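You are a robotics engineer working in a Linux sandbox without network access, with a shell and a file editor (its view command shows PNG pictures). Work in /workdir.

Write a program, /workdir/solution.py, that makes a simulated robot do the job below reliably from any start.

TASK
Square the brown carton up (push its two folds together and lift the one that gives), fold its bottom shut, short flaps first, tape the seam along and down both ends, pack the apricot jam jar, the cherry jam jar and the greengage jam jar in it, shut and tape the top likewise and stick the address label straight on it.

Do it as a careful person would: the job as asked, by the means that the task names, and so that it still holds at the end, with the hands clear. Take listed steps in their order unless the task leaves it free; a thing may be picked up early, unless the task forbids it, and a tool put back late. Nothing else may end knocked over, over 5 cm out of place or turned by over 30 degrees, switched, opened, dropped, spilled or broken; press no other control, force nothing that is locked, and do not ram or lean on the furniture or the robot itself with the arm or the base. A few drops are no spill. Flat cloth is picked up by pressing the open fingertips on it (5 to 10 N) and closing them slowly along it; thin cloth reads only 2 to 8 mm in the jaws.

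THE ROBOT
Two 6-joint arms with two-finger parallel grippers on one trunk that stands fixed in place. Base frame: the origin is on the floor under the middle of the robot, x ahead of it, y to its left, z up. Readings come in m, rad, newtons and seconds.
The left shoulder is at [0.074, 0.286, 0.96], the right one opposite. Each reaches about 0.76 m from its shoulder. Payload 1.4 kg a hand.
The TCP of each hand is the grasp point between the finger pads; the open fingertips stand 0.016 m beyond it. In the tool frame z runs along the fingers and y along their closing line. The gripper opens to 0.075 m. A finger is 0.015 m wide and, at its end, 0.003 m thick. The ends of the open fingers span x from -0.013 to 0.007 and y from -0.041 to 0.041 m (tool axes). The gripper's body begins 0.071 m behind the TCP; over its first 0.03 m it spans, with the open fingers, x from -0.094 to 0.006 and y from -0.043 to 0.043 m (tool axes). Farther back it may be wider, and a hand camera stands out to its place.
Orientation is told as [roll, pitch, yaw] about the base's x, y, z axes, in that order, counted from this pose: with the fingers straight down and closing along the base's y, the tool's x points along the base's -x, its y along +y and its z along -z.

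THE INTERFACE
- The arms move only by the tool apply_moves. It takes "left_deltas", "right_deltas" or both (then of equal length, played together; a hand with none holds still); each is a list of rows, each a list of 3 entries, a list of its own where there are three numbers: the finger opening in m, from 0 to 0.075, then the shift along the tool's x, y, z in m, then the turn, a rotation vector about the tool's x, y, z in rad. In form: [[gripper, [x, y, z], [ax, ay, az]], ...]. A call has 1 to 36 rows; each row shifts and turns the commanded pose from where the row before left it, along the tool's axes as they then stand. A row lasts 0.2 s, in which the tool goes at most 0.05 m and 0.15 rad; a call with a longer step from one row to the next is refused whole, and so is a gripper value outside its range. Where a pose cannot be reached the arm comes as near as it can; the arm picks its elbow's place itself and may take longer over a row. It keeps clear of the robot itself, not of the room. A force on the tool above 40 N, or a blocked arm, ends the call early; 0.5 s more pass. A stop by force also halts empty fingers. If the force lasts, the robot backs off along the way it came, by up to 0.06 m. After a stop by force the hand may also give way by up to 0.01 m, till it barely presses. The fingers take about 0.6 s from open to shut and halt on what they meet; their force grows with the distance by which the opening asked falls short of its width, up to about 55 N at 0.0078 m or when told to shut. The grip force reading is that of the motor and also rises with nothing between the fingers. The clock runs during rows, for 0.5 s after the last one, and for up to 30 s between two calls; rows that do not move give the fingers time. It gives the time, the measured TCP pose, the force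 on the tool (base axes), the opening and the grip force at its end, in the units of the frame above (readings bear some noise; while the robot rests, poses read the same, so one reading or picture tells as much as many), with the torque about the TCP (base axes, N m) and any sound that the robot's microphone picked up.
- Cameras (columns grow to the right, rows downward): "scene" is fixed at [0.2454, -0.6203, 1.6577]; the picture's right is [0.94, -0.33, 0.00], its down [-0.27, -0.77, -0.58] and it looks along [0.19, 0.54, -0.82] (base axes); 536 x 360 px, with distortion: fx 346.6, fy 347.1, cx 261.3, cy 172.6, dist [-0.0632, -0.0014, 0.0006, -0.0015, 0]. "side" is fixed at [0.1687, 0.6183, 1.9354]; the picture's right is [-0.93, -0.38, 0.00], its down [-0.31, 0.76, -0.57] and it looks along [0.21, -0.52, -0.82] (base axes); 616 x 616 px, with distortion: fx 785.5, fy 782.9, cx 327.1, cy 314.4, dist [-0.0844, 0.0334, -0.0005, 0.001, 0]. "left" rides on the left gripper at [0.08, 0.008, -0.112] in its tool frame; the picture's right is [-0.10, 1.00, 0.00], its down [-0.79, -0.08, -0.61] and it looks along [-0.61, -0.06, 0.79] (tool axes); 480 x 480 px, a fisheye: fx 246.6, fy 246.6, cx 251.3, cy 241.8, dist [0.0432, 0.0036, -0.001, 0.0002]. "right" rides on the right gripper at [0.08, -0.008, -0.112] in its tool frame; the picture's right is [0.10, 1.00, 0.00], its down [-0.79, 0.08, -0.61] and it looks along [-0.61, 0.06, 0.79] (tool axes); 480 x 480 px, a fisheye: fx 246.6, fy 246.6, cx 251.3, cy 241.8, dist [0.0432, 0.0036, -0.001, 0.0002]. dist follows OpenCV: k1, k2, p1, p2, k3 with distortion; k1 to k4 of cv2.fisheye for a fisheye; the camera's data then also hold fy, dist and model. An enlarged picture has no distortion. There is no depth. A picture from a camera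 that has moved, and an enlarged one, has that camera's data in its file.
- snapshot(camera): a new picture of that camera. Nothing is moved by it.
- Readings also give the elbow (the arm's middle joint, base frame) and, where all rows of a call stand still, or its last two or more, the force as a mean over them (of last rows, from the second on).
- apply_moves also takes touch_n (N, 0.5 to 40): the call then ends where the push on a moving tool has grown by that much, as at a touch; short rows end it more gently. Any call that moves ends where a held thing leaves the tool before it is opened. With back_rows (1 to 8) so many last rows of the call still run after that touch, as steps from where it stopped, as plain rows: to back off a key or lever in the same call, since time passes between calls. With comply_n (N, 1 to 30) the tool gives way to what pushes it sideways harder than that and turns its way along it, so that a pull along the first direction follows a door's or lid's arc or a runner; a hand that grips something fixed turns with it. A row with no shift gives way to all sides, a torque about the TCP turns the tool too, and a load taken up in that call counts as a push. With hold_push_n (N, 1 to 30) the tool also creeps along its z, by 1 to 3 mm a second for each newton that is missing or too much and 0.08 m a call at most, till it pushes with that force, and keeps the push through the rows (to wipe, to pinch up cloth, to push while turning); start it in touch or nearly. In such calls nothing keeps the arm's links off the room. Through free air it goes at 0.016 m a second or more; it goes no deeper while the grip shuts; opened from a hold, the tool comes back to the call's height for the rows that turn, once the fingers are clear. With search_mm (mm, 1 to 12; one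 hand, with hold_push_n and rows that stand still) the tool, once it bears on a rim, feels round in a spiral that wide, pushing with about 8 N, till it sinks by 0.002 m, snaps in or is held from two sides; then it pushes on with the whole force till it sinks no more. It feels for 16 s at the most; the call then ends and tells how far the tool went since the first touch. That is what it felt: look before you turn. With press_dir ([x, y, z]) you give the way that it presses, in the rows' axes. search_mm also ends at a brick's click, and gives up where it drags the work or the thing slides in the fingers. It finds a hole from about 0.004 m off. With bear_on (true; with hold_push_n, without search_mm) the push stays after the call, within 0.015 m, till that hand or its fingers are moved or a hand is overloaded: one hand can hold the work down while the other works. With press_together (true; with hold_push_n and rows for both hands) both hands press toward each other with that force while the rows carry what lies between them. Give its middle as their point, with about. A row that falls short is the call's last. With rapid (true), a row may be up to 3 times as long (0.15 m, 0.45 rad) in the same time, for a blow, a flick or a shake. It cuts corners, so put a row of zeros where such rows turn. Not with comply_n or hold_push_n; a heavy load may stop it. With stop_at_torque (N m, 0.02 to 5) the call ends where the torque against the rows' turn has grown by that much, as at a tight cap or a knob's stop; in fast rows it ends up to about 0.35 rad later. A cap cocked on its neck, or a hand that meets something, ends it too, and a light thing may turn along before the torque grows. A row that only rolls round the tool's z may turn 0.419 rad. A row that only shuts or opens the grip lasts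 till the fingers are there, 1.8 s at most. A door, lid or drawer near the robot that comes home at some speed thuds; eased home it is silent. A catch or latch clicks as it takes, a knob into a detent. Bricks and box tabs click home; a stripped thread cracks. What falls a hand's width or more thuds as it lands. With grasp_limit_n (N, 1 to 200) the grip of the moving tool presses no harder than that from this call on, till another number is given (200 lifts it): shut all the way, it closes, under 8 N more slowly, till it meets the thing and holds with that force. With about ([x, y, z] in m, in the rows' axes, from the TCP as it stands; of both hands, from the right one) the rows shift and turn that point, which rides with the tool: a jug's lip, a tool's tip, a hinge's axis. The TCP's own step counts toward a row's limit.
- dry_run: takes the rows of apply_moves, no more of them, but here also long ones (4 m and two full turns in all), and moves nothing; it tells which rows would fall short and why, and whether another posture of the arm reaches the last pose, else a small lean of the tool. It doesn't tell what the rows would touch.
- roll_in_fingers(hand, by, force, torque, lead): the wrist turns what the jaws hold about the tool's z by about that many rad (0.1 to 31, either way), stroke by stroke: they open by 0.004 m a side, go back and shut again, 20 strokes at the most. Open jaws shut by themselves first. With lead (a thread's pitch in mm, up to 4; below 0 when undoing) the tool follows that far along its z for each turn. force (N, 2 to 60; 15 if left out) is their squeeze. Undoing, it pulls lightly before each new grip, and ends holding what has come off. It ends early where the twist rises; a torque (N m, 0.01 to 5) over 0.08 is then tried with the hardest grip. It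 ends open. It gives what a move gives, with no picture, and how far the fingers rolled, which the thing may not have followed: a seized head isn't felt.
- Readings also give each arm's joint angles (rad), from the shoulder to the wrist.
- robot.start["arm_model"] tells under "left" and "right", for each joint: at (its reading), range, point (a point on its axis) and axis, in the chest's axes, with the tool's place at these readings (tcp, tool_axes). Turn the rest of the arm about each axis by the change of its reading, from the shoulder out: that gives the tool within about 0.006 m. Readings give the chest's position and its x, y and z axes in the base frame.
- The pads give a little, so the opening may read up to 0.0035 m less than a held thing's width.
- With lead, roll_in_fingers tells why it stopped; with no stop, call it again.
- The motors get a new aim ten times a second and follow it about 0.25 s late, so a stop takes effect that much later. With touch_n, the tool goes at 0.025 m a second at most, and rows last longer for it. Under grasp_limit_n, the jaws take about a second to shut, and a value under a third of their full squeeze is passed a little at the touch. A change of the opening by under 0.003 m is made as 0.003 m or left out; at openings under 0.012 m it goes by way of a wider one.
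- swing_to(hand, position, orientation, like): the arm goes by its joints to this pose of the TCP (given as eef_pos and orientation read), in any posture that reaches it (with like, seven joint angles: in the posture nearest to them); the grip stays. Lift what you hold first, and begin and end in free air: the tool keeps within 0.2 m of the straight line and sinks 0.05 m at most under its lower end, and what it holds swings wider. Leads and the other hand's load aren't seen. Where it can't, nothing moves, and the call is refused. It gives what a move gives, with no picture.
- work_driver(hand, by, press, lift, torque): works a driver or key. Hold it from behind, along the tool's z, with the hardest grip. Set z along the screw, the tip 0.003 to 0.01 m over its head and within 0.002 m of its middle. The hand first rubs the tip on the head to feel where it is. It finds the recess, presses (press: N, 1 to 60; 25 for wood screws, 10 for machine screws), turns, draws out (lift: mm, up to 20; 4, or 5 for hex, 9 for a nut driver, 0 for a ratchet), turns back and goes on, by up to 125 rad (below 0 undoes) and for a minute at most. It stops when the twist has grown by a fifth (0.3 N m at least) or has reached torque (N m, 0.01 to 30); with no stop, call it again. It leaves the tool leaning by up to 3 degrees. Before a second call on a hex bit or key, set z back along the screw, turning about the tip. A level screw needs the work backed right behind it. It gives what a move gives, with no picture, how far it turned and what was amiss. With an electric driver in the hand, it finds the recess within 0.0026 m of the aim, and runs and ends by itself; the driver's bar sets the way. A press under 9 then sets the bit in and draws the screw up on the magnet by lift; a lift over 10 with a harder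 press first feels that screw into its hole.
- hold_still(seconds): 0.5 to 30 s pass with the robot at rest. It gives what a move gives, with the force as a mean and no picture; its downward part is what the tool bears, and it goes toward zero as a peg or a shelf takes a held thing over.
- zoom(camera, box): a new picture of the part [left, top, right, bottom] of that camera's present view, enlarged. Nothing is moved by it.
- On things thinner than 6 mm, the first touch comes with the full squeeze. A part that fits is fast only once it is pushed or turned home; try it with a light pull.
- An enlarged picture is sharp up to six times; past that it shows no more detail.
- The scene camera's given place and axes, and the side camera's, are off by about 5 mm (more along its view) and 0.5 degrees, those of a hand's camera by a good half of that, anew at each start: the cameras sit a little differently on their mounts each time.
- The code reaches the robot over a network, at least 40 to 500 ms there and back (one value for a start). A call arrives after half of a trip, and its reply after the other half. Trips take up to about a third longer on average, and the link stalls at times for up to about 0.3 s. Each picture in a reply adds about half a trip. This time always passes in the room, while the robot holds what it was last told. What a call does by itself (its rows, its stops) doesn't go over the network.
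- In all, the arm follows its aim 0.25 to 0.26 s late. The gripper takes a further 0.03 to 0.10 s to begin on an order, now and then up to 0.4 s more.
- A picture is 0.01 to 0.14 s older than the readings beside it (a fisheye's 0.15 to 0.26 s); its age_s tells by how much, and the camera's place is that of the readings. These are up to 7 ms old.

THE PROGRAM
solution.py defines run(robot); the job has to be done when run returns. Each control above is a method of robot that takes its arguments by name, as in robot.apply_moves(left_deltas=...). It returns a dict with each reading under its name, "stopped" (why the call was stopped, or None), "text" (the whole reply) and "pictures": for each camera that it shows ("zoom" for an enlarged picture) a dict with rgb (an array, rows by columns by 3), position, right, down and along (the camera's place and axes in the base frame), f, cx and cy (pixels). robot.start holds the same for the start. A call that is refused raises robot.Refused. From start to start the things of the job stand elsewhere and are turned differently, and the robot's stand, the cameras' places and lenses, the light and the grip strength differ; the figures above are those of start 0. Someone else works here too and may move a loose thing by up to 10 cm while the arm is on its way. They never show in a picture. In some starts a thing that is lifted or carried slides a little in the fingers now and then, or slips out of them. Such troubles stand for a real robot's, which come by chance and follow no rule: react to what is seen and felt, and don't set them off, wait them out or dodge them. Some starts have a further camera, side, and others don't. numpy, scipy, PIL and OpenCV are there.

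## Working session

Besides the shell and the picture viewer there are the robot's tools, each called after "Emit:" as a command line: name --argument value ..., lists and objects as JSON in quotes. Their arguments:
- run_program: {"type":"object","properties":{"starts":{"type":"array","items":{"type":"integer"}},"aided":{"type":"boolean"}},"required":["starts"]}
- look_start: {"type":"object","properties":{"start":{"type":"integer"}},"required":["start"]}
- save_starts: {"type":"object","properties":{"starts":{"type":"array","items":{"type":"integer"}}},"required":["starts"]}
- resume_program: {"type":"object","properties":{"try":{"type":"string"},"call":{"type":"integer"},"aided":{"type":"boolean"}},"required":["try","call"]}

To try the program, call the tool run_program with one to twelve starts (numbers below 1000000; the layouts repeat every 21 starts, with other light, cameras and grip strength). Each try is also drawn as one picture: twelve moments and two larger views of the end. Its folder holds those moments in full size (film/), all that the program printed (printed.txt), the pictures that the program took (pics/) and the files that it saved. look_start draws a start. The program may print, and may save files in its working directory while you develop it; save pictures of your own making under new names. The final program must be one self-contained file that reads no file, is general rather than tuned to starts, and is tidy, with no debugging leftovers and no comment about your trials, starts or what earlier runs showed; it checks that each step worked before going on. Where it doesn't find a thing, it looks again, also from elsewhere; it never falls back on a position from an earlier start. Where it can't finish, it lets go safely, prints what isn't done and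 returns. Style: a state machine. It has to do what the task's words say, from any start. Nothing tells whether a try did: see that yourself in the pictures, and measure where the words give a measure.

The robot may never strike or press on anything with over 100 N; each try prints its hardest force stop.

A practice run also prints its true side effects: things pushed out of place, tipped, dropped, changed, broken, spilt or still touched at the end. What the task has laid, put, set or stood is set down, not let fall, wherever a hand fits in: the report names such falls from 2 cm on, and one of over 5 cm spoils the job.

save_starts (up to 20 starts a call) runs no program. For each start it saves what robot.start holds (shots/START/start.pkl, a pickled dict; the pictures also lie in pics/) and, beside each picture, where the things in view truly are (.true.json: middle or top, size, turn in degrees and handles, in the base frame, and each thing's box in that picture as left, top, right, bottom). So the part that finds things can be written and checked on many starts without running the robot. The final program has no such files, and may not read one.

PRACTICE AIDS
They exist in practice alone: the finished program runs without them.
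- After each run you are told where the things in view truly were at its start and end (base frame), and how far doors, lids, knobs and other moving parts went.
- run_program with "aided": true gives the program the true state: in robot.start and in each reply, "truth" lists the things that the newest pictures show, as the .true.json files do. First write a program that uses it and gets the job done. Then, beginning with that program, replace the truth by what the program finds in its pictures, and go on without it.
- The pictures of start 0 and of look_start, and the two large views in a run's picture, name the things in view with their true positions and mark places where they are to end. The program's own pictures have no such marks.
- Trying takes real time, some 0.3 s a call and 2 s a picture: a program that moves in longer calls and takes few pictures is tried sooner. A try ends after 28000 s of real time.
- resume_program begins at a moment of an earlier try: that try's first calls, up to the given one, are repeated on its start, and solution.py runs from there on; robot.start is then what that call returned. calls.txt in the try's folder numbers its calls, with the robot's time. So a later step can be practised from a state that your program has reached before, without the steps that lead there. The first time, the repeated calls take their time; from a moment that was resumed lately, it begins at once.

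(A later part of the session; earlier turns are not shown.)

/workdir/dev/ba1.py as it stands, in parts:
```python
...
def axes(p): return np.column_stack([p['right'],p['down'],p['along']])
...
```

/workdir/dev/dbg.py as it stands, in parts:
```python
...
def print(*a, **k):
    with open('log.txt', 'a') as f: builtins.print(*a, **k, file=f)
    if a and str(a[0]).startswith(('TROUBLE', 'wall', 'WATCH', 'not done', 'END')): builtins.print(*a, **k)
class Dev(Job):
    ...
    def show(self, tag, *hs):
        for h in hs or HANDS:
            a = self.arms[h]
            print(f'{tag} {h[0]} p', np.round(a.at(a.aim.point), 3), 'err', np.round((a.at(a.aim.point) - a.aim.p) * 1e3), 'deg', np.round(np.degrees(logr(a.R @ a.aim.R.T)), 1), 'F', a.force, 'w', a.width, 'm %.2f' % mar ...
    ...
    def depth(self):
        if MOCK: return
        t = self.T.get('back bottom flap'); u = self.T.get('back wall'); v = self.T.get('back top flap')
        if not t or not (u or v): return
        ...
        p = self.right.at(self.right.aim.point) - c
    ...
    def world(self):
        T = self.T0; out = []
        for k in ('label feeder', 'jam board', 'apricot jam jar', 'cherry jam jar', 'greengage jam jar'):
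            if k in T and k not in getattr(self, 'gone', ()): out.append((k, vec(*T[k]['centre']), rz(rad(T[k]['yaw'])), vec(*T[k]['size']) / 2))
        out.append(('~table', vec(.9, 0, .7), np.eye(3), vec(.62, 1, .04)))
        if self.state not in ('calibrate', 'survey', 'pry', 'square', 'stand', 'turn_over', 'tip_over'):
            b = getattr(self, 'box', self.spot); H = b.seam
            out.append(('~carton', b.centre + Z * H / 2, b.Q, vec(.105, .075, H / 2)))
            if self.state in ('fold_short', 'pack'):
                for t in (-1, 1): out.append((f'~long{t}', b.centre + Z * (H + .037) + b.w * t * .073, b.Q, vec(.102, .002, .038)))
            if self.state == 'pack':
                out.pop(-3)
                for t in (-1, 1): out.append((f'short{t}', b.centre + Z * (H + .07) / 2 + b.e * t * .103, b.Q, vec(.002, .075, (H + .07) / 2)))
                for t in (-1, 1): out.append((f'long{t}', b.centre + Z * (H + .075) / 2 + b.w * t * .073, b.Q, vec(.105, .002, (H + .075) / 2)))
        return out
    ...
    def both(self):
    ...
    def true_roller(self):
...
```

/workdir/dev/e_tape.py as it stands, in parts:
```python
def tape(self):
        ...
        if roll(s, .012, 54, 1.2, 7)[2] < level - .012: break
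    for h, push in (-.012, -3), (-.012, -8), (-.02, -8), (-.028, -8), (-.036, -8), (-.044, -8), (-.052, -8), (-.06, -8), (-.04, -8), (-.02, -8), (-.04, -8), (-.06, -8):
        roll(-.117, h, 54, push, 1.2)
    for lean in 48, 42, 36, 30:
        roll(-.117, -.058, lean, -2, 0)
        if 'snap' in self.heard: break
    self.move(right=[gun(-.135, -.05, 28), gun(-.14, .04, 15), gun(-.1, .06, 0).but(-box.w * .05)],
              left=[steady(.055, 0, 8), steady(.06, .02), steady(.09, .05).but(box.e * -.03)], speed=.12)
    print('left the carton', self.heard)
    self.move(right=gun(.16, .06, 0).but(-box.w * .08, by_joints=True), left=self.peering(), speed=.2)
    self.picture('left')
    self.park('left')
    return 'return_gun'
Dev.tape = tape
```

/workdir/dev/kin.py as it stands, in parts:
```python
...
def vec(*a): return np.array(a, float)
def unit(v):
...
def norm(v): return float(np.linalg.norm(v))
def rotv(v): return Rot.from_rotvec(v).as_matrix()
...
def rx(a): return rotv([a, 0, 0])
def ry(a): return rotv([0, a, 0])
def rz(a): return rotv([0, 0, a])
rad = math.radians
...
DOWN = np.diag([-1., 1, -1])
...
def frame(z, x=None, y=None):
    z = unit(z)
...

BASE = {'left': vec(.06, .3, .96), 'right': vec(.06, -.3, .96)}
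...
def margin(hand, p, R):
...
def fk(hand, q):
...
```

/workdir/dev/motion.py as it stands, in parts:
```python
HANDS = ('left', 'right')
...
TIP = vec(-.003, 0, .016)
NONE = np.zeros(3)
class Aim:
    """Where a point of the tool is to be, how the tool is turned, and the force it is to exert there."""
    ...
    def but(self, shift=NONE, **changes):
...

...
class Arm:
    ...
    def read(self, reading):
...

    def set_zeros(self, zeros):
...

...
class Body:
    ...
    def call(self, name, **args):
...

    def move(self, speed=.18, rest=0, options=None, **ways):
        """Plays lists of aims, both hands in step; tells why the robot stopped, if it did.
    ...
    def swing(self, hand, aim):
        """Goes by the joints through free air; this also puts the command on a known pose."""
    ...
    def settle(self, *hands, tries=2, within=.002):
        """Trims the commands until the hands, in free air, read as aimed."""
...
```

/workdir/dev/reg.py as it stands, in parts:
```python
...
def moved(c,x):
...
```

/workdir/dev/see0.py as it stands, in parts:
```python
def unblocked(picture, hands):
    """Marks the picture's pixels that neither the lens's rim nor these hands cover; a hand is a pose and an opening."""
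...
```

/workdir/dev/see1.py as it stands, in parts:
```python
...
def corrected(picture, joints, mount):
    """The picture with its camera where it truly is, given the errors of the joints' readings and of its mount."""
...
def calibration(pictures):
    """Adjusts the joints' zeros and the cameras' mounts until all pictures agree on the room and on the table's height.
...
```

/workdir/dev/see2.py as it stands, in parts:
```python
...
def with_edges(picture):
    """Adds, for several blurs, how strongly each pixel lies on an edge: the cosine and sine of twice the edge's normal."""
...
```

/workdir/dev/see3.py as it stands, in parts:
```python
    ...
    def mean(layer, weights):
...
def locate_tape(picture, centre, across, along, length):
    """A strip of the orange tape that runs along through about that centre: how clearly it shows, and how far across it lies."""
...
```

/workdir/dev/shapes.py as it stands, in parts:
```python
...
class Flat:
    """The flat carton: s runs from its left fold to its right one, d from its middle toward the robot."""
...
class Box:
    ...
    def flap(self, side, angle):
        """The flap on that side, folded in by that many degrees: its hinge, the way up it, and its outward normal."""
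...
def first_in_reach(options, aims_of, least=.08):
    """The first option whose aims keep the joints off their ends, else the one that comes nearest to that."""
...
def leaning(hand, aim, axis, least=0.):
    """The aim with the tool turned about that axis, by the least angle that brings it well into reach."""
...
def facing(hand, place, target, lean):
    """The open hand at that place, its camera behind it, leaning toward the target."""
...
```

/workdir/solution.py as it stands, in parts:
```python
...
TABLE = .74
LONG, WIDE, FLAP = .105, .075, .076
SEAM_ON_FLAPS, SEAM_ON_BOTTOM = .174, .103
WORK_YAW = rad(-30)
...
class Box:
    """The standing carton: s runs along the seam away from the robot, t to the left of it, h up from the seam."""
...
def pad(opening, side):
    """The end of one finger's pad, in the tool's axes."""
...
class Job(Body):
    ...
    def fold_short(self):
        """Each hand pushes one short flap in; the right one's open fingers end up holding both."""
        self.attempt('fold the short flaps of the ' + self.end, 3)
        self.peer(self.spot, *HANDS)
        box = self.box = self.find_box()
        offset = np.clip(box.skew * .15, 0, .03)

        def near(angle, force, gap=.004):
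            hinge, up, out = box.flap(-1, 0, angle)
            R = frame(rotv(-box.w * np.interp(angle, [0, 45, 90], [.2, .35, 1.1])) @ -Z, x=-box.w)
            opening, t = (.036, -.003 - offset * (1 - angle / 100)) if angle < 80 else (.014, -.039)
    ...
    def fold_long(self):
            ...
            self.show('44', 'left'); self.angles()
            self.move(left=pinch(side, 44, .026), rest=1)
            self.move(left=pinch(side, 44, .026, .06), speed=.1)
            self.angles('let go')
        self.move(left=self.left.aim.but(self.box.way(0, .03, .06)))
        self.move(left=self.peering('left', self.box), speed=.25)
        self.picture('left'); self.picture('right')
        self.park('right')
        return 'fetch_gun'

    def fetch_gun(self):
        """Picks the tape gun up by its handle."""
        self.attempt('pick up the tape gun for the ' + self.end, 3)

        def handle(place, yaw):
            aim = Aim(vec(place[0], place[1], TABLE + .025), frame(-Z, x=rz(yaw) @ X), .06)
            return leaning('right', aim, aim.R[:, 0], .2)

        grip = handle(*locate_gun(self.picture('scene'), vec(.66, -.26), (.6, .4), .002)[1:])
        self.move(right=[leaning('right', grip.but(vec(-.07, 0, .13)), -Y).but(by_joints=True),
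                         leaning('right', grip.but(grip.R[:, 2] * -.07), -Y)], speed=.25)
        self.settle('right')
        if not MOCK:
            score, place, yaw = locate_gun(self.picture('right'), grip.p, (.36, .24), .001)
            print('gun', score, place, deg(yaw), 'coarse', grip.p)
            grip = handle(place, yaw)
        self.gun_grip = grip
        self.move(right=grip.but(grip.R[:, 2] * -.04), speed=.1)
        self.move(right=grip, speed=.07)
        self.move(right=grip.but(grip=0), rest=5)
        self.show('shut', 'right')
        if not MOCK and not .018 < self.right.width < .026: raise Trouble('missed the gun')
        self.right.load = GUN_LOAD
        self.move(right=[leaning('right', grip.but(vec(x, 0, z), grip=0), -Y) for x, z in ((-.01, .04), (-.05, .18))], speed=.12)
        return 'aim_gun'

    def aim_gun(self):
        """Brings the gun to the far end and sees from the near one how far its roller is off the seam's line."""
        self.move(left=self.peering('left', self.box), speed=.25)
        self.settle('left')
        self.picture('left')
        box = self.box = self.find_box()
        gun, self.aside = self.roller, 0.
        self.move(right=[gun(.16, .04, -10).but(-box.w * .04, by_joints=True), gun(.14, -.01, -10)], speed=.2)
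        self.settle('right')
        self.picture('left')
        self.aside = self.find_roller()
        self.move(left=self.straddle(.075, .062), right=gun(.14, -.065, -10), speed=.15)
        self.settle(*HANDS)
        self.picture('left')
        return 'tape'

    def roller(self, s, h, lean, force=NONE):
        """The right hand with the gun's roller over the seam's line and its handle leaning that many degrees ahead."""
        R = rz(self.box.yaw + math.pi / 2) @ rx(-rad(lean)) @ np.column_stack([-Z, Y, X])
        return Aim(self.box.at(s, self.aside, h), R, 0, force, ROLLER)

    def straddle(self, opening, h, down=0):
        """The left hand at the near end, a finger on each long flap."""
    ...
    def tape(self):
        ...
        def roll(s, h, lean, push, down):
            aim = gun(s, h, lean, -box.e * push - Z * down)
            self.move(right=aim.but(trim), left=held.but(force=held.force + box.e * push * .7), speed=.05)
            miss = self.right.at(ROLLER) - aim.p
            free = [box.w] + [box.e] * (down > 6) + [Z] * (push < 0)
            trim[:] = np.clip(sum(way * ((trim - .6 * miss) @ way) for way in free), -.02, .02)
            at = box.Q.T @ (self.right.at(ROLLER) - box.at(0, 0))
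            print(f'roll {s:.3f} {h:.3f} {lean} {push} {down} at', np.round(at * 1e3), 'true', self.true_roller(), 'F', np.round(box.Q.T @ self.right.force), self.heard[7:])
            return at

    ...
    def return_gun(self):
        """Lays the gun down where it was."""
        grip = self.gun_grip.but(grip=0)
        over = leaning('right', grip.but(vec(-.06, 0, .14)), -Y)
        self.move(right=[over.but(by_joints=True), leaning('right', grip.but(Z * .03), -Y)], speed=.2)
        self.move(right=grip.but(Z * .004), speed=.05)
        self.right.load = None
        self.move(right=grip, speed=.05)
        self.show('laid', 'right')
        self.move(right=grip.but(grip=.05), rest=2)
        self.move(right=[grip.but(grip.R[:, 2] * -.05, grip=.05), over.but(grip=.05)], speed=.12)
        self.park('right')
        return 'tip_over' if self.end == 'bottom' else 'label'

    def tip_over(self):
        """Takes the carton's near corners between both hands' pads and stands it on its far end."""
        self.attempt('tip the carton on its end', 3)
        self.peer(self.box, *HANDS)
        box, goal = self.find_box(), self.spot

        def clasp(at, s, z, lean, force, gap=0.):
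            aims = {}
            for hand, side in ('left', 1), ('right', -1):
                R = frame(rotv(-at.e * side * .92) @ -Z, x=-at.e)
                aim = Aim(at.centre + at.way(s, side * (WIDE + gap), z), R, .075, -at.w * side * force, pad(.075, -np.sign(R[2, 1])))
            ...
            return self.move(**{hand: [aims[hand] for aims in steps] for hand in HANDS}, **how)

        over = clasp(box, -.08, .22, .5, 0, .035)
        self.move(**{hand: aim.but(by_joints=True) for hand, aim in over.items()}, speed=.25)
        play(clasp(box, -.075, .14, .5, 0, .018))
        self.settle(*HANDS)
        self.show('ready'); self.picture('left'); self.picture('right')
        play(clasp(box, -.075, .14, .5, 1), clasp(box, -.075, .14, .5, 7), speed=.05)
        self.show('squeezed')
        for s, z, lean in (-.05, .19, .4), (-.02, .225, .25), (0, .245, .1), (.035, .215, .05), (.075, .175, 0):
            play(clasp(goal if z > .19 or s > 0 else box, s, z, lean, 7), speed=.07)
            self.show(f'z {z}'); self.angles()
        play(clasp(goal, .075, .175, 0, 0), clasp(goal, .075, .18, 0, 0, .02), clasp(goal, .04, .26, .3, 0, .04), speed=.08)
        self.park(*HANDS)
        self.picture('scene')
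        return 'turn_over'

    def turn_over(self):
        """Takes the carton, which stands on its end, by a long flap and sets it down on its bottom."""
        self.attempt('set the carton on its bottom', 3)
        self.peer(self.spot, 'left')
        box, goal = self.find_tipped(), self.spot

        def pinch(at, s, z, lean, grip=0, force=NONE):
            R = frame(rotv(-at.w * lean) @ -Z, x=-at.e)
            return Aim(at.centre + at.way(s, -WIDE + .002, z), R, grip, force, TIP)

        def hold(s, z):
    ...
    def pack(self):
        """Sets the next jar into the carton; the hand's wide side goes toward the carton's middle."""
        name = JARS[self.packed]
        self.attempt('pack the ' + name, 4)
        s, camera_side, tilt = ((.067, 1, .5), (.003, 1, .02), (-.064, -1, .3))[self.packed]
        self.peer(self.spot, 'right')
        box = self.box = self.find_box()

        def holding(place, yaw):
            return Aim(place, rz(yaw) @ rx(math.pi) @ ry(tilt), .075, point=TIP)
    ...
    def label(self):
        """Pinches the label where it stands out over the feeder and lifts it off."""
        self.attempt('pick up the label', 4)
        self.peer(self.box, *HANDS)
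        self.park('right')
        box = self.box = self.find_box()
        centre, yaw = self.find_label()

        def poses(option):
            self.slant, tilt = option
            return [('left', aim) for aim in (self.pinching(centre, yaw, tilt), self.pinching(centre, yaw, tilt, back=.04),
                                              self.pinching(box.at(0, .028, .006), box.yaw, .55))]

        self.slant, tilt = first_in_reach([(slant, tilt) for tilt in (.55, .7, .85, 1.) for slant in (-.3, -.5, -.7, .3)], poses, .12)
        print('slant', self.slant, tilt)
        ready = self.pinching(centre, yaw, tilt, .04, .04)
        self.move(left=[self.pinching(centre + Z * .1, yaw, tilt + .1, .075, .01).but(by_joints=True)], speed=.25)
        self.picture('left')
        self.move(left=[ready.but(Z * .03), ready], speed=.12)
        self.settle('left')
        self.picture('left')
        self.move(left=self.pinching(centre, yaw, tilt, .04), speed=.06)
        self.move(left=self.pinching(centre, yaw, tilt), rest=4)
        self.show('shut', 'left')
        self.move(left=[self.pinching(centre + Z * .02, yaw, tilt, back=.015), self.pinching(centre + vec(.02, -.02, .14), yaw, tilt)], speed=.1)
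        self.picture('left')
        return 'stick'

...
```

```bash
cd /workdir/dev; cat > main.py <<'E'


class Trouble(Exception):
    """The job cannot go on."""


class Setback(Exception):
    """A step has failed, and the job goes on from the state that is named."""
E
cat > job0.py <<'E'


Kind = namedtuple('Kind', 'name locate sure least')
FLAT = Kind('the flat carton', locate_flat, .29, .26)
BOX = Kind('the carton', locate_box, .27, .19)
TIPPED = Kind('the carton on its end', locate_tipped, .24, .16)
GUN = Kind('the tape gun', locate_gun, .55, .38)
JARS = Kind('the three jars', locate_jars, .4, .36)
JAR = Kind('the next jar', locate_jar, .4, .36)
LABEL = Kind('the label', locate_label, .6, .28)
CLOSE, WIDELY = .025, .12
LOOKOUTS = np.array([[.39, -.9, 2.47, .6, 1.69, -1.41], [-.58, -.35, 2.02, 1.14, .83, -1.63], [-.27, .9, .97, 1.25, .65, -.37],
                     [-.07, .2, 2.4, -.45, .77, 1.29], [.22, -.26, 2.15, .55, 1.36, .4]])


def peering(hand, box):
    """A pose from which that hand's camera has the whole carton in view."""
    if hand == 'left':
        return facing(hand, box.at(-.15, .12, .12), box.centre, .6)
    return facing(hand, box.at(.02, -.12, .125), box.at(.02, 0), .6)


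class Seer(Body):
    """The arms together with the cameras."""
    def __init__(self, robot):
        super().__init__(robot)
        self.fixed = [camera for camera in robot.start['pictures'] if camera not in HANDS]
        self.mounts = {camera: np.zeros(6) for camera in (*self.fixed, *HANDS)}

    def park(self, *hands):
        aims = {hand: Aim(vec(.24, .46 if hand == 'left' else -.46, 1.02), DOWN, by_joints=True) for hand in hands}
        self.move(speed=.3, **aims)
        for hand in hands:
            if self.arms[hand].astray:
                self.swing(hand, aims[hand])

    def picture(self, camera):
        picture = self.call('snapshot', camera=camera)['pictures'][camera]
        picture = {**picture, 'camera': camera, 'q': self.arms[camera].q if camera in HANDS else None,
                   'axes': np.column_stack([picture['right'], picture['down'], picture['along']])}
        picture = corrected(picture, np.zeros(6), self.mounts[camera])
        return with_edges(unblocked(picture, [(arm.p, arm.R, arm.width) for arm in self.arms.values()]))

    def look(self, *cameras):
        return [self.picture(camera) for camera in cameras]

    def calibrate(self):
        """Looks at the table from several postures, to learn how the hands and cameras truly lie; gives the pictures."""
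        self.park(*HANDS)
        pictures = self.look(*self.fixed)
        for postures in LOOKOUTS, (LOOKOUTS[:0:-1] + LOOKOUTS[-2::-1]) / 2:
            for posture in postures:
                self.move(speed=.3, rest=1, **{hand: Aim(*fk(hand, posture)[:2], .075, by_joints=True) for hand in HANDS})
                pictures += self.look(*HANDS)
            zeros, mounts, agreeing = calibration(pictures)
            print('calibration', {k: np.round(zeros[k] * 1e3).tolist() for k in HANDS}, agreeing)  #D
            if min(agreeing[hand] for hand in HANDS) >= 200:
                break
        self.mounts = mounts
        for hand in HANDS:
            self.arms[hand].set_zeros(zeros[hand])
        return [corrected(picture, np.zeros(6), mounts[picture['camera']]) for picture in pictures]

    def find(self, kind, guess, *hands, **options):
        """Finds a thing where it should be, with these hands' cameras; if it does not show clearly there, searches for it."""
        pictures = self.look(*hands)
        score, thing = self.locate(kind, pictures, guess, CLOSE, **options)
        if score >= kind.sure:
            return thing
        return self.search(kind, guess, hands[0], pictures + self.look(*self.fixed), **options)

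    def search(self, kind, guess, hand, pictures, reach=WIDELY, **options):
        """Looks for a thing all round the guess: in these pictures, then with that hand from other places."""
        for aside in None, 0, .1:
            if aside is not None:
                pictures = self.overlook(hand, guess.centre, aside)
            score, thing = max((self.locate(kind, pictures, guess, within, **options) for within in (CLOSE, reach)), key=lambda fit: fit[0])
            if score >= kind.least:
                return thing
        raise Trouble('cannot find ' + kind.name)

    def locate(self, kind, pictures, guess, reach, **options):  #D
        return kind.locate(pictures, guess, reach, **options)  #D

    def overlook(self, hand, place, aside):
        """Lifts a hand to look at that place from its own side, and brings it back; gives its picture and the fixed cameras'."""
        back, home = self.arms[hand].aim, unit((BASE[hand] - place) * [1, 1, 0])
        lifted = leaning(hand, back.but(Z * .05), -Y)
        post = vec(place[0], place[1], TABLE + .31) + home * .14 + Y * aside * np.sign(BASE[hand][1])
        self.move(speed=.2, **{hand: [lifted, facing(hand, post, place, .1).but(grip=back.grip, by_joints=True)]})
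        pictures = self.look(hand, *self.fixed)
        self.move(speed=.2, **{hand: [lifted.but(by_joints=True), back]})
        return pictures

    def close_in(self, kind, thing, cameras, *stages, **options):
        """Comes up to a thing and looks after each stage, which gives the hands' ways; begins anew if the thing has been moved."""
        for _ in range(5):
            for stage in stages:
                ways = stage(thing)
                self.move(speed=.25 if stage is stages[0] else .16, **ways)
                if stage is stages[-1]:
                    self.settle(*ways)
                expected, thing = thing, self.find(kind, thing, *cameras, **options)
                if norm((thing.centre - expected.centre)[:2]) > .02:
                    break
            else:
                return thing
        raise Trouble(kind.name + ' does not stay in place')

    def peer(self, box, *hands):
        """Pictures of the carton from these hands, at a distance, and from the fixed cameras."""
        self.move(speed=.3, **{hand: peering(hand, box) for hand in hands})
        return self.look(*hands, *self.fixed)
E
cat > job1.py <<'E'


JAR_NAMES = 'apricot', 'cherry', 'greengage'
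TASKS = ('square the carton up', 'fold the bottom shut', 'tape the bottom', *(f'pack the {name} jam jar' for name in JAR_NAMES),
         'fold the top shut', 'tape the top', 'stick the label on straight')
JAR_TOP, LABEL_HEIGHT = .812, .815
JAR_LOAD, GUN_LOAD = (1.5, TIP), (4., vec(.09, -.02, 0))
CARD_WIDTHS, JAR_WIDTHS, GUN_WIDTHS = (.001, .0055), (.04, .058), (.017, .027)
ROLLER, HOOK_TIP = vec(.1965, .0333, -.004), vec(-.003, .033, .016)
SLANT, HELD_AT = .1, .235


def holds(arm, widths):
    if MOCK: return True  #D
    return widths[0] < arm.width < widths[1]


def hook(flat, s, d, z, tilt=None, force=NONE):
    """The right hand with the tip of its lower finger at the flat carton; left to itself it lies as low as it can."""
    if tilt is None:
        tilt = hook_tilt(flat)
    return Aim(flat.at(s, d, z), flat.Q @ rz(SLANT) @ ry(-tilt) @ rz(math.pi / 2) @ DOWN, .06, force, HOOK_TIP)


def hook_tilt(flat):
    return first_in_reach(np.arange(.95, .6, -.05), lambda tilt: [('right', hook(flat, .275, .146, -.005, tilt))])


def pin(flat, z, force=NONE):
    """The left hand, shut, over the flat carton's far flap."""
    return Aim(flat.at(.125, -.105, z), rz(-.6) @ ry(-.8) @ rz(1.25) @ DOWN, 0, force, TIP)


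def hanging(place, yaw, tilt):
    """The right hand with the carton hanging from it, and the carton's axes: along, up its flaps, across."""
    Q = rz(yaw) @ ry(math.pi / 2 - tilt)
    aim = Aim(place, Q @ rz(SLANT) @ ry(-math.pi / 2) @ rz(math.pi / 2) @ DOWN, 0, point=TIP)
    return aim, Q @ -Y, Q @ -X, Q @ Z


class Job(Seer):
    """The state machine: each state is a method that gives the name of the next one."""
    def __init__(self, robot):
        super().__init__(robot)
        self.attempts, self.undone = {}, list(TASKS)
        self.end, self.packed = 'bottom', 0
        self.flat = self.box = self.spot = self.gun = self.jars = self.label = None
        self.taken_at = self.held = self.rolled = None
        self.aside, self.trim, self.hold_at, self.far_end_taped = 0., NONE, .068, False

    def attempt(self, what, most):
        """Counts the attempts at a step, from 0, and gives up after the last."""
        count = self.attempts[what] = self.attempts.get(what, -1) + 1
        if count >= most:
            raise Trouble('could not ' + what)
        return count

    def done(self, task):
        self.undone = [other for other in self.undone if other != task]

    def survey(self):
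        """Finds the things of the job, and picks a spot for the carton that is on the table and clear of them."""
        pictures = self.calibrate()
        left, right = ([picture for picture in pictures if picture['camera'] != other][:4] for other in ('right', 'left'))
        self.park(*HANDS)
        self.flat = self.search(FLAT, Flat((.48, .03), rad(8)), 'right', pictures[:len(self.fixed) + 4], .14)
        self.gun = self.search(GUN, Pose(vec(.64, -.24, TABLE), -math.pi / 2), 'right', right)
        self.jars = self.search(JARS, Pose(vec(.44, -.33, JAR_TOP), 0), 'right', right, .21)
        self.label = self.search(LABEL, Pose(vec(.42, .33, LABEL_HEIGHT), 0), 'left', left, .15)
        jars, gun = np.mean([jar.centre for jar in self.jars], 0), self.gun.centre
        x = np.clip(min(self.label.centre[0] + .04, jars[0] - .01), .45, .48)
        y = np.clip(gun[1] + .215 - (gun[0] - .6) * .4, np.clip(jars[1] + .275, -.01, .04), .06)
        self.spot = Box((x, y), WORK_YAW, SEAM_ON_FLAPS)
        print('spot', self.spot.centre)  #D
        return 'pry'

    def pry(self):
        """Slides a finger under the upper bottom flap of the flat carton, against the other hand, and pinches it."""
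        attempt = self.attempt('open the flat carton', 7)
        firm, s, higher = ((1, .26, 0), (1.3, .25, 0), (1, .27, .003), (.75, .26, 0))[attempt % 4]
        flat = self.flat = self.close_in(
            FLAT, self.flat, ('right', 'left'),
            lambda flat: dict(left=pin(flat, .13).but(by_joints=True), right=hook(flat, .265, .13, .15).but(by_joints=True)),
            lambda flat: dict(left=pin(flat, .04), right=hook(flat, .265, .1, .03)))
        push, low = unit(-flat.n - flat.e * .48), hook_tilt(flat)
        self.move(left=pin(flat, .008, -Z * 2), right=hook(flat, .265, .1, .006, force=-Z * 2), speed=.05)
        self.show('down')  #D
        level = self.right.at(HOOK_TIP)[2] - TABLE - .005 + higher
        self.move(left=pin(flat, .008, -Z * 8), speed=.07,
                  right=[hook(flat, .27, .11, level + .022), hook(flat, .275, .146, level + .016), hook(flat, .275, .144, level)])
        self.settle('right', within=.0015)
        for place, tilt, force, speed in (((s, .11, level - .002), low, 0, .05), ((s, .11, level - .002), low, firm, .05),
                                          ((s, .11, level + .012), low + .05, 2.2 * firm, .025),
                                          ((s - .002, .102, level + .07), 1.02, 2.4 * firm, .05), ((.248, .079, level + .06), 1.02, 3.2, .05)):
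            stopped = self.move(right=hook(flat, *place, tilt, push * force + Z * (force > 1.5) * .5),
                                left=pin(flat, .008, -Z * 8 - push * force / 2), speed=speed)
            self.show('in', 'right'); self.depth()  #D
            if stopped:
                break
        else:
            self.move(right=self.right.aim.but(point=TIP, grip=0, shift=self.right.R[:, 1] * .03), rest=3)
            self.depth(); self.angles(); self.show('shut')  #D
            if holds(self.right, CARD_WIDTHS):
                return 'square'
        self.move(right=[hook(flat, .26, .09, .025), hook(flat, .26, .14, .025), hook(flat, .26, .14, .1)], left=pin(flat, .06), speed=.08)
        return 'pry'

    def square(self):
        """Lifts the carton by its flap and pushes the free fold toward the held one, well past square."""
        place = vec(.42, self.spot.centre[1] + .04, 1.097)

        def door(angle, force, gap=.007):
            hold, e, d, w = hanging(place, .35, tilt)
            a = rad(angle)
            along, out = -math.cos(a) * e - math.sin(a) * w, math.cos(a) * w - math.sin(a) * e
            touch = place - e * (HELD_AT - .15) - d * .06 + w * .008 + along * .12 + out * gap
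            lean = np.interp(angle, [0, 70], [.3, 1.1])
            return dict(left=Aim(touch, frame(-d - lean * out, x=along), 0, -out * force, TIP),
                        right=hold.but(point=hold.R.T @ (touch - hold.tcp), force=out * force * .9))

        for tilt in np.arange(.45, .8, .05):
            if all(margin(hand, aim.tcp, aim.R) > .08 for angle in (0, 60, 130) for hand, aim in door(angle, 0).items()):
                break
        held, start = self.right.aim.but(force=NONE, p=self.right.at(TIP)), door(0, 0, .045)
        self.move(left=self.left.aim.but(vec(-.02, .05, .12), force=NONE), right=held.but(vec(-.01, .02, .05)), speed=.12)
        aside = start['left'].but(Z * .05, R=ry(-.25) @ start['left'].R)
        self.move(left=aside.but(Y * .1, by_joints=True), speed=.25)
        self.move(right=[hanging(place + vec(-.01, 0, -.12), .3, .9)[0], hanging(place, .35, tilt)[0]], speed=.15)
        self.angles('hang')  #D
        if holds(self.right, CARD_WIDTHS):
            self.move(left=[aside, start['left']], right=start['right'], speed=.15)
            self.in_step(*(door(*step) for step in ((2, 1), (20, 3.5), (40, 3.5), (60, 3), (80, 2.5), (100, 2), (116, 2), (134, 2))), speed=.1, rest=12)
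            self.angles('door')  #D
            self.in_step(door(100, 0), door(70, 0, .03), speed=.12)
            self.move(left=self.left.aim.but(vec(0, .12, .03), force=NONE), speed=.2)
            self.angles('sprung')  #D
        self.park('left')
        return 'stand' if holds(self.right, CARD_WIDTHS) else 'pry'

    def in_step(self, *steps, **how):
        """Moves both hands through these pairs of aims."""
        return self.move(**{hand: [aims[hand] for aims in steps] for hand in HANDS}, **how)

    def stand(self):
        """Sets the carton down on its top flaps, on one edge first, and eases it over onto the other."""
        box, opening = self.spot.but(centre=self.spot.centre + X * .02), .035
        yaw = box.yaw + math.pi / 2

        def grip_at(tilt):
            aside, height = -.074 - .206 * math.sin(tilt) + .148 * math.cos(tilt), .206 * math.cos(tilt) + .148 * math.sin(tilt)
            return box.centre + box.way(HELD_AT - .255, aside, height)

        tilt = first_in_reach(np.arange(.2, .52, .03), lambda t: [('right', hanging(grip_at(t) + Z * .01, yaw, t)[0])], .04)
        down = hanging(grip_at(tilt) + Z * .003, yaw, tilt)[0]
        self.move(right=[hanging(down.p + Z * .032, yaw, tilt + .1)[0], down], speed=.13)
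        self.show('down', 'right'); self.angles(f'tilt {tilt:.2f}')  #D
        finger = pad(opening, np.sign(down.R[:, 1] @ box.w))
        way = [Aim(grip_at(tilt * (1 - k)) + box.way(0, .008, .012) * k, hanging(NONE, yaw, tilt + .35 * k)[0].R, opening, point=finger)
               for k in (.3, .65, 1)]
        self.move(right=down.but(grip=.012), rest=1)
        self.move(right=way, speed=.1)
        self.angles('eased')  #D
        clear = way[-1].but(R=rotv(box.e * .12) @ way[-1].R)
        self.move(right=[clear.but(box.way(0, .005, .055)), clear.but(box.way(0, -.06, .095))], speed=.12)
        try:
            self.box = self.search(BOX, self.spot.but(skew=.15), 'right', self.peer(self.spot, *HANDS), skew=.3, plays=(21,) * 4)
        except Trouble:
            return 'pry'
        self.done('square the carton up')
        self.park('left')
        return 'crease'
E
cat > job2.py <<'E'

    def crease(self):
        """The right hand pinches a short flap that still stands and bends it in, so that it takes a set;
        by it, the hand also draws the carton to its spot."""
        box, spot = self.box, self.spot.but(seam=self.box.seam)
        standing = [number for number in (0, 1) if box.angles[number] < 16]
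        if not standing:
            return 'fold_short'
        self.attempt('crease the short flaps of the ' + self.end, 6)
        number, angles = standing[0], list(box.angles)
        squared = box.but(skew=0)
        if norm(box.centre - spot.centre) < .015 and abs(box.yaw - spot.yaw) < .08:
            spot = squared

        def nip(at, angle, grip=0, back=0., weight=0.):
            hinge, up, _ = at.flap(SIDES[number], angle)
            R = frame(at.across * math.sin(lean) - up * math.cos(lean), x=-at.across)
            return Aim(hinge + at.across * (lean * .07 - .018) + up * .052 - R[:, 2] * back, R, grip, -Z * weight, TIP)

        for lean in np.arange(.4, .9, .05):
            if all(margin('right', aim.tcp, aim.R) > .06 for aim in (nip(box, angles[number], back=.05), nip(squared, 50), nip(spot, 30, back=.05))):
                break
        print('lean', lean)  #D
        ready = nip(box, angles[number], .045, .05)
        self.move(right=[leaning('right', ready.but(box.way(0, -.02, .025)), box.e).but(by_joints=True), ready], speed=.22)
        self.settle('right')
        self.move(right=nip(box, angles[number], .045), speed=.08)
        self.move(right=nip(box, angles[number]), rest=3)
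        self.show('shut', 'right'); self.angles()  #D
        if holds(self.right, CARD_WIDTHS):
            self.move(right=[nip(box, 8, weight=3), nip(box.but(skew=box.skew / 2), 28, weight=3), nip(squared, 52, weight=3)], speed=.08, rest=4)
            self.show('52', 'right'); self.angles()  #D
            if spot is not squared:
                self.move(right=[nip(squared, 44), nip(spot, 44, weight=-.5)], speed=.06)
                self.settle('right')
            box, angles[number] = spot, 28
            self.move(right=nip(box, 30), speed=.1)
            self.show('30', 'right'); self.angles()  #D
        self.move(right=self.right.aim.but(grip=.03), rest=1)
        self.move(right=self.right.aim.but(self.right.aim.R[:, 2] * -.05), speed=.1)
        self.refind(box.but(angles=angles), skew=.2, plays=(30, 30, 21, 21))
        return 'crease'

    def refind(self, box, **options):
        """Finds the carton anew with the right hand's camera."""
        self.box = self.close_in(BOX, box, ('right',), lambda box: dict(right=peering('right', box)), **options)

    def fold_short(self):
        """Each hand pushes one short flap in; the right one's open fingers end up holding both."""
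        self.attempt('fold the short flaps of the ' + self.end, 5)
        box, shift = self.box, NONE

        def near(angle, force=0., gap=.002):
            hinge, up, out = box.flap(NEAR, angle)
            R = frame(rotv(-box.w * np.interp(angle, [30, 90], [.7, 1.1])) @ -Z, x=-box.w)
            return Aim(hinge - box.across * .036 + up * .05 + out * gap, R, 0, -out * force, TIP)

        def far(angle, force=0., gap=.002):
            hinge, up, out = box.flap(FAR, angle)
            place = hinge - box.w * .003 + up * self.hold_at + out * gap + shift
            return leaning('right', Aim(place, frame(-Z, x=-box.w), .075, -out * force, pad(.075, -1) + X * .005), box.e, .3)

        a, b = box.angles[:2]
        left, right = near(a, gap=.016), far(b, gap=.016)
        self.move(left=[leaning('left', left.but(box.way(-.04, .01, .06)), -box.w).but(by_joints=True), left],
                  right=[leaning('right', right.but(box.way(0, -.01, .05)), box.e).but(by_joints=True), right], speed=.22)
        self.settle(*HANDS)
        self.move(left=[near(a, .4), near(a + 8, 1.6)], right=[far(b, .4), far(b + 8, 1.6)], speed=.06)
        self.show('touch'); self.angles()  #D
        box = box.but(skew=0)
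        for one, other in (55, 50), (75, 56), (94, 64), (96, 80):
            self.move(left=near(max(one, a + 10), 2.8), right=far(max(other, b + 8), 2.8), speed=.07)
            self.show(f'{one}'); self.angles()  #D
        shift = -box.e * np.clip(self.right.miss() @ box.e, -.01, .01)
        self.move(right=far(96, 3), speed=.07)
        self.show('in'); self.angles()  #D
        away = self.left.aim.but(force=NONE)
        self.move(left=[away.but(box.way(-.015, 0, .015)), away.but(box.way(-.08, 0, .06))], right=self.right.aim.but(force=-Z * 5.5), speed=.1)
        self.show('held'); self.angles()  #D
        self.box = box.but(angles=(95, 95, *box.angles[2:]))
        return 'fold_left'

    def corner(self, side, angle, grip=0, back=0., weight=0.):
        """The left hand at the near corner of a long flap that stands at that angle."""
        def at(angle, lean, back):
            hinge, up, _ = self.box.flap(side, angle)
            R = frame(self.box.e * math.sin(lean) - up * math.cos(lean), x=-up)
            return Aim(hinge - self.box.e * .077 + up * .044 - R[:, 2] * back, R, grip, -Z * weight, TIP)

        leans = np.arange(1.3, .9, -.05)
        return at(angle, first_in_reach(leans, lambda lean: [('left', at(0, lean, .055)), ('left', at(73, lean, 0)), ('left', at(44, lean, .05))], .06), back)

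    def face_long(self, side, plays):
        """Brings the left hand before a long flap and looks at the carton."""
        self.move(left=self.corner(side, 0, .045, .055), speed=.15, rest=1)
        self.box = self.find(BOX, self.box, 'left', plays=plays)

    def pinch_long(self, side):
        """Pinches the long flap and turns it half way in; tells whether it has it."""
        angle = self.box.angles[SIDES.index(side)]
        self.move(left=self.corner(side, angle, .045, .045), speed=.15)
        self.settle('left')
        self.move(left=self.corner(side, angle, .045), speed=.08)
        self.move(left=self.corner(side, angle), rest=3)
        self.show('shut', 'left'); self.angles()  #D
        if holds(self.left, CARD_WIDTHS):
            self.move(left=[self.corner(side, max(turn, angle), weight=4) for turn in (5, 20, 36)], speed=.08)
            self.show('36', 'left'); self.angles()  #D
            if holds(self.left, CARD_WIDTHS):
                return True
            self.move(left=self.corner(side, 10), speed=.08)
        self.move(left=self.left.aim.but(grip=.03), rest=1)
        self.move(left=self.corner(side, 5, .03, .055), speed=.1)
        return False

    def pressing(self, t, h, force=0.):
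        """The right hand, open, over the middle of the carton."""
        return leaning('right', Aim(self.box.at(.01, t, h), frame(-Z, x=-self.box.w), .075, -Z * force, TIP + X * .008), self.box.e, .3)

    def fold_left(self):
        """The left hand turns the left long flap in over the short ones; the right hand leaves those and comes down on it."""
        self.face_long(LEFT, (51, 51, 21, 21))
        near, far = self.box.angles[:2]
        if min(near, far) < 70 or not self.pinch_long(LEFT):
            self.hold_at = np.clip(self.hold_at + .003 * (near < 70) - .005 * (far < 70), .058, .073)
            self.move(right=[self.right.aim.but(force=NONE).but(Z * .03), self.pressing(-.02, .09)], speed=.1,
                      left=self.left.aim.but(self.box.way(-.02, .03, .05)))
            self.refind(self.box.but(angles=(48, 48, *self.box.angles[2:])), skew=.15, plays=(30, 30, 21, 21))
            return 'crease'
        self.move(right=[self.pressing(-.012, .02), self.pressing(-.02, .06)], speed=.12)
        self.move(left=[self.corner(LEFT, angle, weight=4) for angle in (54, 72)], speed=.08)
        self.show('72', 'left'); self.angles()  #D
        self.move(right=[self.pressing(.012, .05), self.pressing(.03, .018, 2), self.pressing(.03, .018, 7)],
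                  left=self.corner(LEFT, 72, weight=1), speed=.08)
        self.move(left=self.corner(LEFT, 72, .012), rest=1)
        self.move(left=self.corner(LEFT, 72, .012, .05), speed=.1)
        self.move(left=self.corner(LEFT, 30, .03, .07).but(Z * .02), right=self.pressing(.03, 0, 9), speed=.1)
        self.show('flat', 'right'); self.angles()  #D
        self.box = self.box.but(angles=(90, 90, 90, self.box.angles[3]))
        return 'fold_right'

    def fold_right(self):
        """The left hand turns the right long flap in until it takes a set; then both hands let go."""
        self.attempt('fold the long flaps of the ' + self.end, 4)
        self.face_long(RIGHT, (0, 0, 0, 21))
        if not self.pinch_long(RIGHT):
            return 'fold_right'
        self.move(left=[self.corner(RIGHT, angle, weight=4) for angle in (54, 72)], speed=.08, rest=15)
        self.show('72', 'left'); self.angles()  #D
        self.move(left=[self.corner(RIGHT, 56, weight=2), self.corner(RIGHT, 42)], speed=.1)
        self.move(left=self.corner(RIGHT, 42, .016), rest=1)
        self.move(left=self.corner(RIGHT, 42, .016, .05), right=[self.pressing(.03, .02, 3), self.pressing(.03, .045), self.pressing(.01, .1)], speed=.1)
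        self.move(left=self.left.aim.but(self.box.way(0, .03, .07)), right=peering('right', self.box))
        self.angles('let go')  #D
        self.box = self.box.but(angles=(60, 60, 50, 40))
        return 'fetch_gun'

    def take(self, grip, widths, load):
        """The right hand takes a thing of that width and lifts it; tells whether it has it."""
        self.move(right=grip.but(grip.R[:, 2] * -.04), speed=.1)
        self.move(right=grip, speed=.07)
        self.move(right=grip.but(grip=0), rest=5)
        self.show('shut', 'right')  #D
        if holds(self.right, widths):
            self.taken_at, self.right.load = grip.but(grip=0), load
        else:
            self.move(right=grip, rest=2)
        self.move(right=[leaning('right', grip.but(vec(x, 0, z), grip=None), -Y) for x, z in ((-.005, .04), (-.04, .18))], speed=.13)
        return self.carries(widths)

    def carries(self, widths):
        if not holds(self.right, widths):
            self.right.load = None
        return self.right.load is not None

    def put_back(self):
        """Sets what the right hand carries down where it was taken from."""
        grip = self.taken_at
        over = leaning('right', grip.but(vec(-.06, 0, .15)), -Y)
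        self.move(right=[over.but(by_joints=True), leaning('right', grip.but(Z * .03), -Y)], speed=.2)
        self.move(right=grip.but(Z * .004), speed=.05)
        self.right.load = None
        self.move(right=grip, speed=.05)
        self.show('laid', 'right')  #D
        opening = min(self.right.width + .028, .075)
        self.move(right=grip.but(grip=opening), rest=2)
        self.move(right=[grip.but(grip.R[:, 2] * -.05, grip=opening), over.but(grip=opening)], speed=.12)

    def fetch_gun(self):
        """Picks the tape gun up by its handle."""
        self.attempt('pick up the tape gun for the ' + self.end, 4)

        def handle(gun, shift=NONE, back=0.):
            aim = Aim(vec(*gun.centre[:2], TABLE + .025), frame(-Z, x=rz(gun.yaw) @ X), .06)
            aim = leaning('right', aim, aim.R[:, 0], .2)
            return leaning('right', aim.but(shift - aim.R[:, 2] * back), -Y)

        self.gun = self.close_in(GUN, self.gun, ('right',),
                                 lambda gun: dict(right=[handle(gun, vec(-.07, 0, .15)).but(by_joints=True), handle(gun, back=.07)]))
        return 'aim_gun' if self.take(handle(self.gun), GUN_WIDTHS, GUN_LOAD) else 'fetch_gun'

    def roller(self, box, s, h, lean, force=NONE):
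        """The right hand with the gun's roller over the seam's line and its handle leaning that many degrees ahead."""
        R = rz(box.yaw + math.pi / 2) @ rx(-rad(lean)) @ np.column_stack([-Z, Y, X])
        return Aim(box.at(s, self.aside, h), R, 0, force, ROLLER)

    def aim_gun(self):
        """Brings the gun to the far end and sees from the near one how far its roller is off the seam's line."""
        self.attempt('tape the ' + self.end, 5)
        self.aside, self.trim = 0., NONE

        def ready(box):
            return dict(left=[straddle(box, .075, .1).but(box.way(-.03, .01, 0), by_joints=True), straddle(box, .075, .075)],
                        right=[self.roller(box, .15, .08, -10).but(-box.w * .04, by_joints=True), self.roller(box, .14, .06, -10)])

        box = self.box = self.close_in(BOX, self.box, ('left',), ready, plays=(0, 0, 45, 45))
        for h in .06, .085:
            self.move(right=self.roller(box, .14, h, -10))
            score, offset = locate_tape(self.picture('left'), self.right.at(ROLLER) + Z * .01, box.w, Z, .04)
            print('roller %.2f %.3f' % (score, offset), self.roller_error())  #D
            if score > .2:
                self.aside = -offset
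                break
        return 'shut_flaps' if self.carries(GUN_WIDTHS) else 'fetch_gun'

    def shut_flaps(self):
        """The left hand presses both long flaps down, while the gun goes down behind the far end."""
        box = self.box
        left, right = (rad(min(angle, 90)) for angle in box.angles[2:])
        middle = box.w * FLAP * (math.sin(right) - math.sin(left)) / 2
        self.move(left=straddle(box, .075, .065).but(middle), right=[self.roller(box, .14, h, -10) for h in (0, -.065)], speed=.15)
        self.settle(*HANDS)
        self.held = straddle(box, .04, 0, 20)
        self.move(left=straddle(box, .075, .027, 4).but(middle / 2), speed=.05)
        self.move(left=[straddle(box, .06, .018, 8), straddle(box, .04, .008, 14), self.held], speed=.05)
        self.show('hold', 'left'); self.angles()  #D
        seen = self.locate(BOX, self.look('left'), box.but(angles=SHUT), .01, plays=(0, 0, 57, 57))[1]
        if min(seen.angles[2:]) < 62:
            self.move(left=[self.held.but(force=-Z * 3), straddle(box, .06, .03), straddle(box, .075, .075)], speed=.1)
            return 'aim_gun'
        self.box = box.but(angles=SHUT)
        self.done(f'fold the {self.end} shut')
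        return 'tape_far_end'

    def roll(self, s, h, lean, push, down):
        """Takes the roller there, pushing it toward the near end and down; gives where it has got to, in the carton's axes."""
        box, self.rolled = self.box, (s, h, lean)
        aim = self.roller(box, s, h, lean, -box.e * push - Z * down)
        self.move(right=aim.but(self.trim), left=self.held.but(force=self.held.force + box.e * push * .7), speed=.05)
        if not holds(self.right, GUN_WIDTHS):
            raise Setback('leave_tape')
        miss = self.right.at(ROLLER) - aim.p
        free = [box.w] + [box.e] * (down > 6) + [Z] * (push < 0)
        self.trim = np.clip(sum(way * ((self.trim - .6 * miss) @ way) for way in free), -.02, .02)
        print(f'roll {s:.3f} {h:.3f} {lean} {push} {down} at', np.round(box.Q.T @ (self.right.at(ROLLER) - box.at(0, 0)) * 1e3), 'true', self.true_roller(), 'F', np.round(box.Q.T @ self.right.force), self.heard[7:])  #D
        return box.Q.T @ (self.right.at(ROLLER) - box.at(0, 0))

    def lay(self, back, *steps):
        """Rolls through these steps; unless the tape is heard to come off the roll, goes back and tries a little to either side."""
        line = self.aside
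        for shift in 0, .009, -.009, .018, -.018:
            self.aside, sounds = line + shift, ''
            for step in [back] * 2 * (shift != 0) + list(steps):
                at = self.roll(*step)
                sounds += self.heard
            if sounds.endswith('rip'):
                return at
        raise Setback('leave_tape')

    def tape_far_end(self):
        """Runs the gun up the far end and over its edge."""
        self.roll(.121, -.068, -10, 1, 0)
        try:
            wall = self.lay((.121, -.066, -10, 1, 0), (.117, -.058, -10, 6, 0), (.117, -.04, -10, 7, 0), (.117, -.016, -10, 6, 0))[0]
        except Setback:
            if not self.far_end_taped:
                raise
            wall = self.roll(*self.rolled, 6, 0)[0]
        self.far_end_taped = True
        for h in np.arange(-.006, .036, .006):
            if self.roll(.117, h, -5, 3.2, 0)[0] < wall - .009:
                break
        self.roll(.1, .012, 0, 0, 9)
        return 'tape_seam'

    def tape_seam(self):
        """Runs the gun along the seam; half way, the left hand makes room and holds the carton from the side."""
        box = self.box
        self.lay((.095, .012, 0, 0, 2), (.08, .012, 0, 1.2, 9), (.055, .012, 0, 1.2, 9))
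        self.lay((.06, .012, 0, 0, 2), (.027, .012, 0, 1.2, 9))
        lifted = self.held.but(box.way(-.03, 0, .03), force=NONE)
        self.move(left=[self.held.but(force=-Z * 3), lifted, lifted.but(box.way(0, .07, .01), R=rotv(-box.e * .5) @ lifted.R),
                        steady(box, .07, .035), steady(box, .055, .015)], speed=.15)
        self.held = steady(box, .055, 0, 14)
        self.move(left=[steady(box, .055, 0, 3), self.held], speed=.06)
        self.show('steady', 'left'); self.angles()  #D
        self.lay((.03, .012, 0, 0, 2), (-.015, .012, 16, 1.2, 9))
        self.lay((-.012, .012, 16, 0, 2), (-.05, .012, 36, 1.2, 9))
        return 'tape_near_end'

    def tape_near_end(self):
        """Runs the gun over the near edge and down that end, and tips it until its blade cuts."""
        level = self.lay((-.05, .012, 36, 0, 2), (-.072, .012, 54, 1.2, 9), (-.09, .012, 54, 1.2, 7))[2]
        for s in np.arange(-.102, -.15, -.007):
            if self.roll(s, level + .004, 54, 2, 3)[2] < level - .012:
                break
        self.roll(-.119, level - .03, 54, -2, 1.2)
        self.lay((-.121, level - .03, 54, -1, 1.2), (-.117, level - .034, 54, -5, 1.2), (-.117, level - .052, 54, -6, 1.2))
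        self.roll(-.117, level - .066, 54, -6, 1.2)
        for lean in 42, 32, 22:
            self.roll(-.117, level - .066, lean, -2, 0)
            if 'snap' in self.heard:
                break
        return 'leave_tape'

    def leave_tape(self):
        """Takes both hands off the carton, and looks whether the tape lies along the seam and down the near end."""
        box, (s, h, lean) = self.box, self.rolled
        s += .02 * np.sign(s) * (abs(s) > LONG - .01)
        lifted = self.held.but(Z * .025, force=NONE)
        self.move(right=[self.roller(box, s, h + .02, lean), self.roller(box, s, .04, lean * .6), self.roller(box, max(s, -.1), .06, 0).but(-box.w * .05)],
                  left=[self.held.but(force=-Z * 8), lifted, lifted.but(box.way(-.03, .035, .03))], speed=.12)
        print('left the carton', self.heard)  #D
        self.move(right=self.roller(box, .16, .07, 0).but(-box.w * .08, by_joints=True), left=peering('left', box), speed=.2)
        box = self.box = self.close_in(BOX, box, ('left',), lambda box: dict(left=facing('left', box.at(-.1, 0, .14), box.centre, .6)), plays=(0, 0, 57, 57))
        picture = self.picture('left')
        strips = [(box.at(s, 0, .002), box.w, box.e, .05) for s in (-.075, -.025, .025, .075)] + [(box.at(-LONG - .002, 0, -.028), box.w, Z, .016)]
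        print('tape', [np.round(locate_tape(picture, *strip), 3).tolist() for strip in strips], self.far_end_taped)  #D
        if not self.carries(GUN_WIDTHS):
            return 'fetch_gun'
        if not MOCK:  #D
          if not self.far_end_taped or min(locate_tape(picture, *strip)[0] for strip in strips) < .13:
            return 'aim_gun'
        self.done('tape the ' + self.end)
        self.far_end_taped = False
        return 'return_gun'

    def return_gun(self):
        """Lays the gun down where it was."""
        self.put_back()
        self.gun = self.find(GUN, self.gun, 'right')
        return 'tip_over' if self.end == 'bottom' else 'fetch_label'
E
python3 - <<'E'
s=open('/workdir/dev/job1.py').read()
s=s.replace('''class Job(Seer):''','''def straddle(box, opening, h, down=0.):
    """The left hand at the near end, a finger on each long flap."""
    return Aim(box.at(-.078, 0, h), frame(rotv(-box.w * .4) @ -Z, x=-box.e), opening, -Z * down, TIP + X * .008)


def steady(box, t, h, down=0.):
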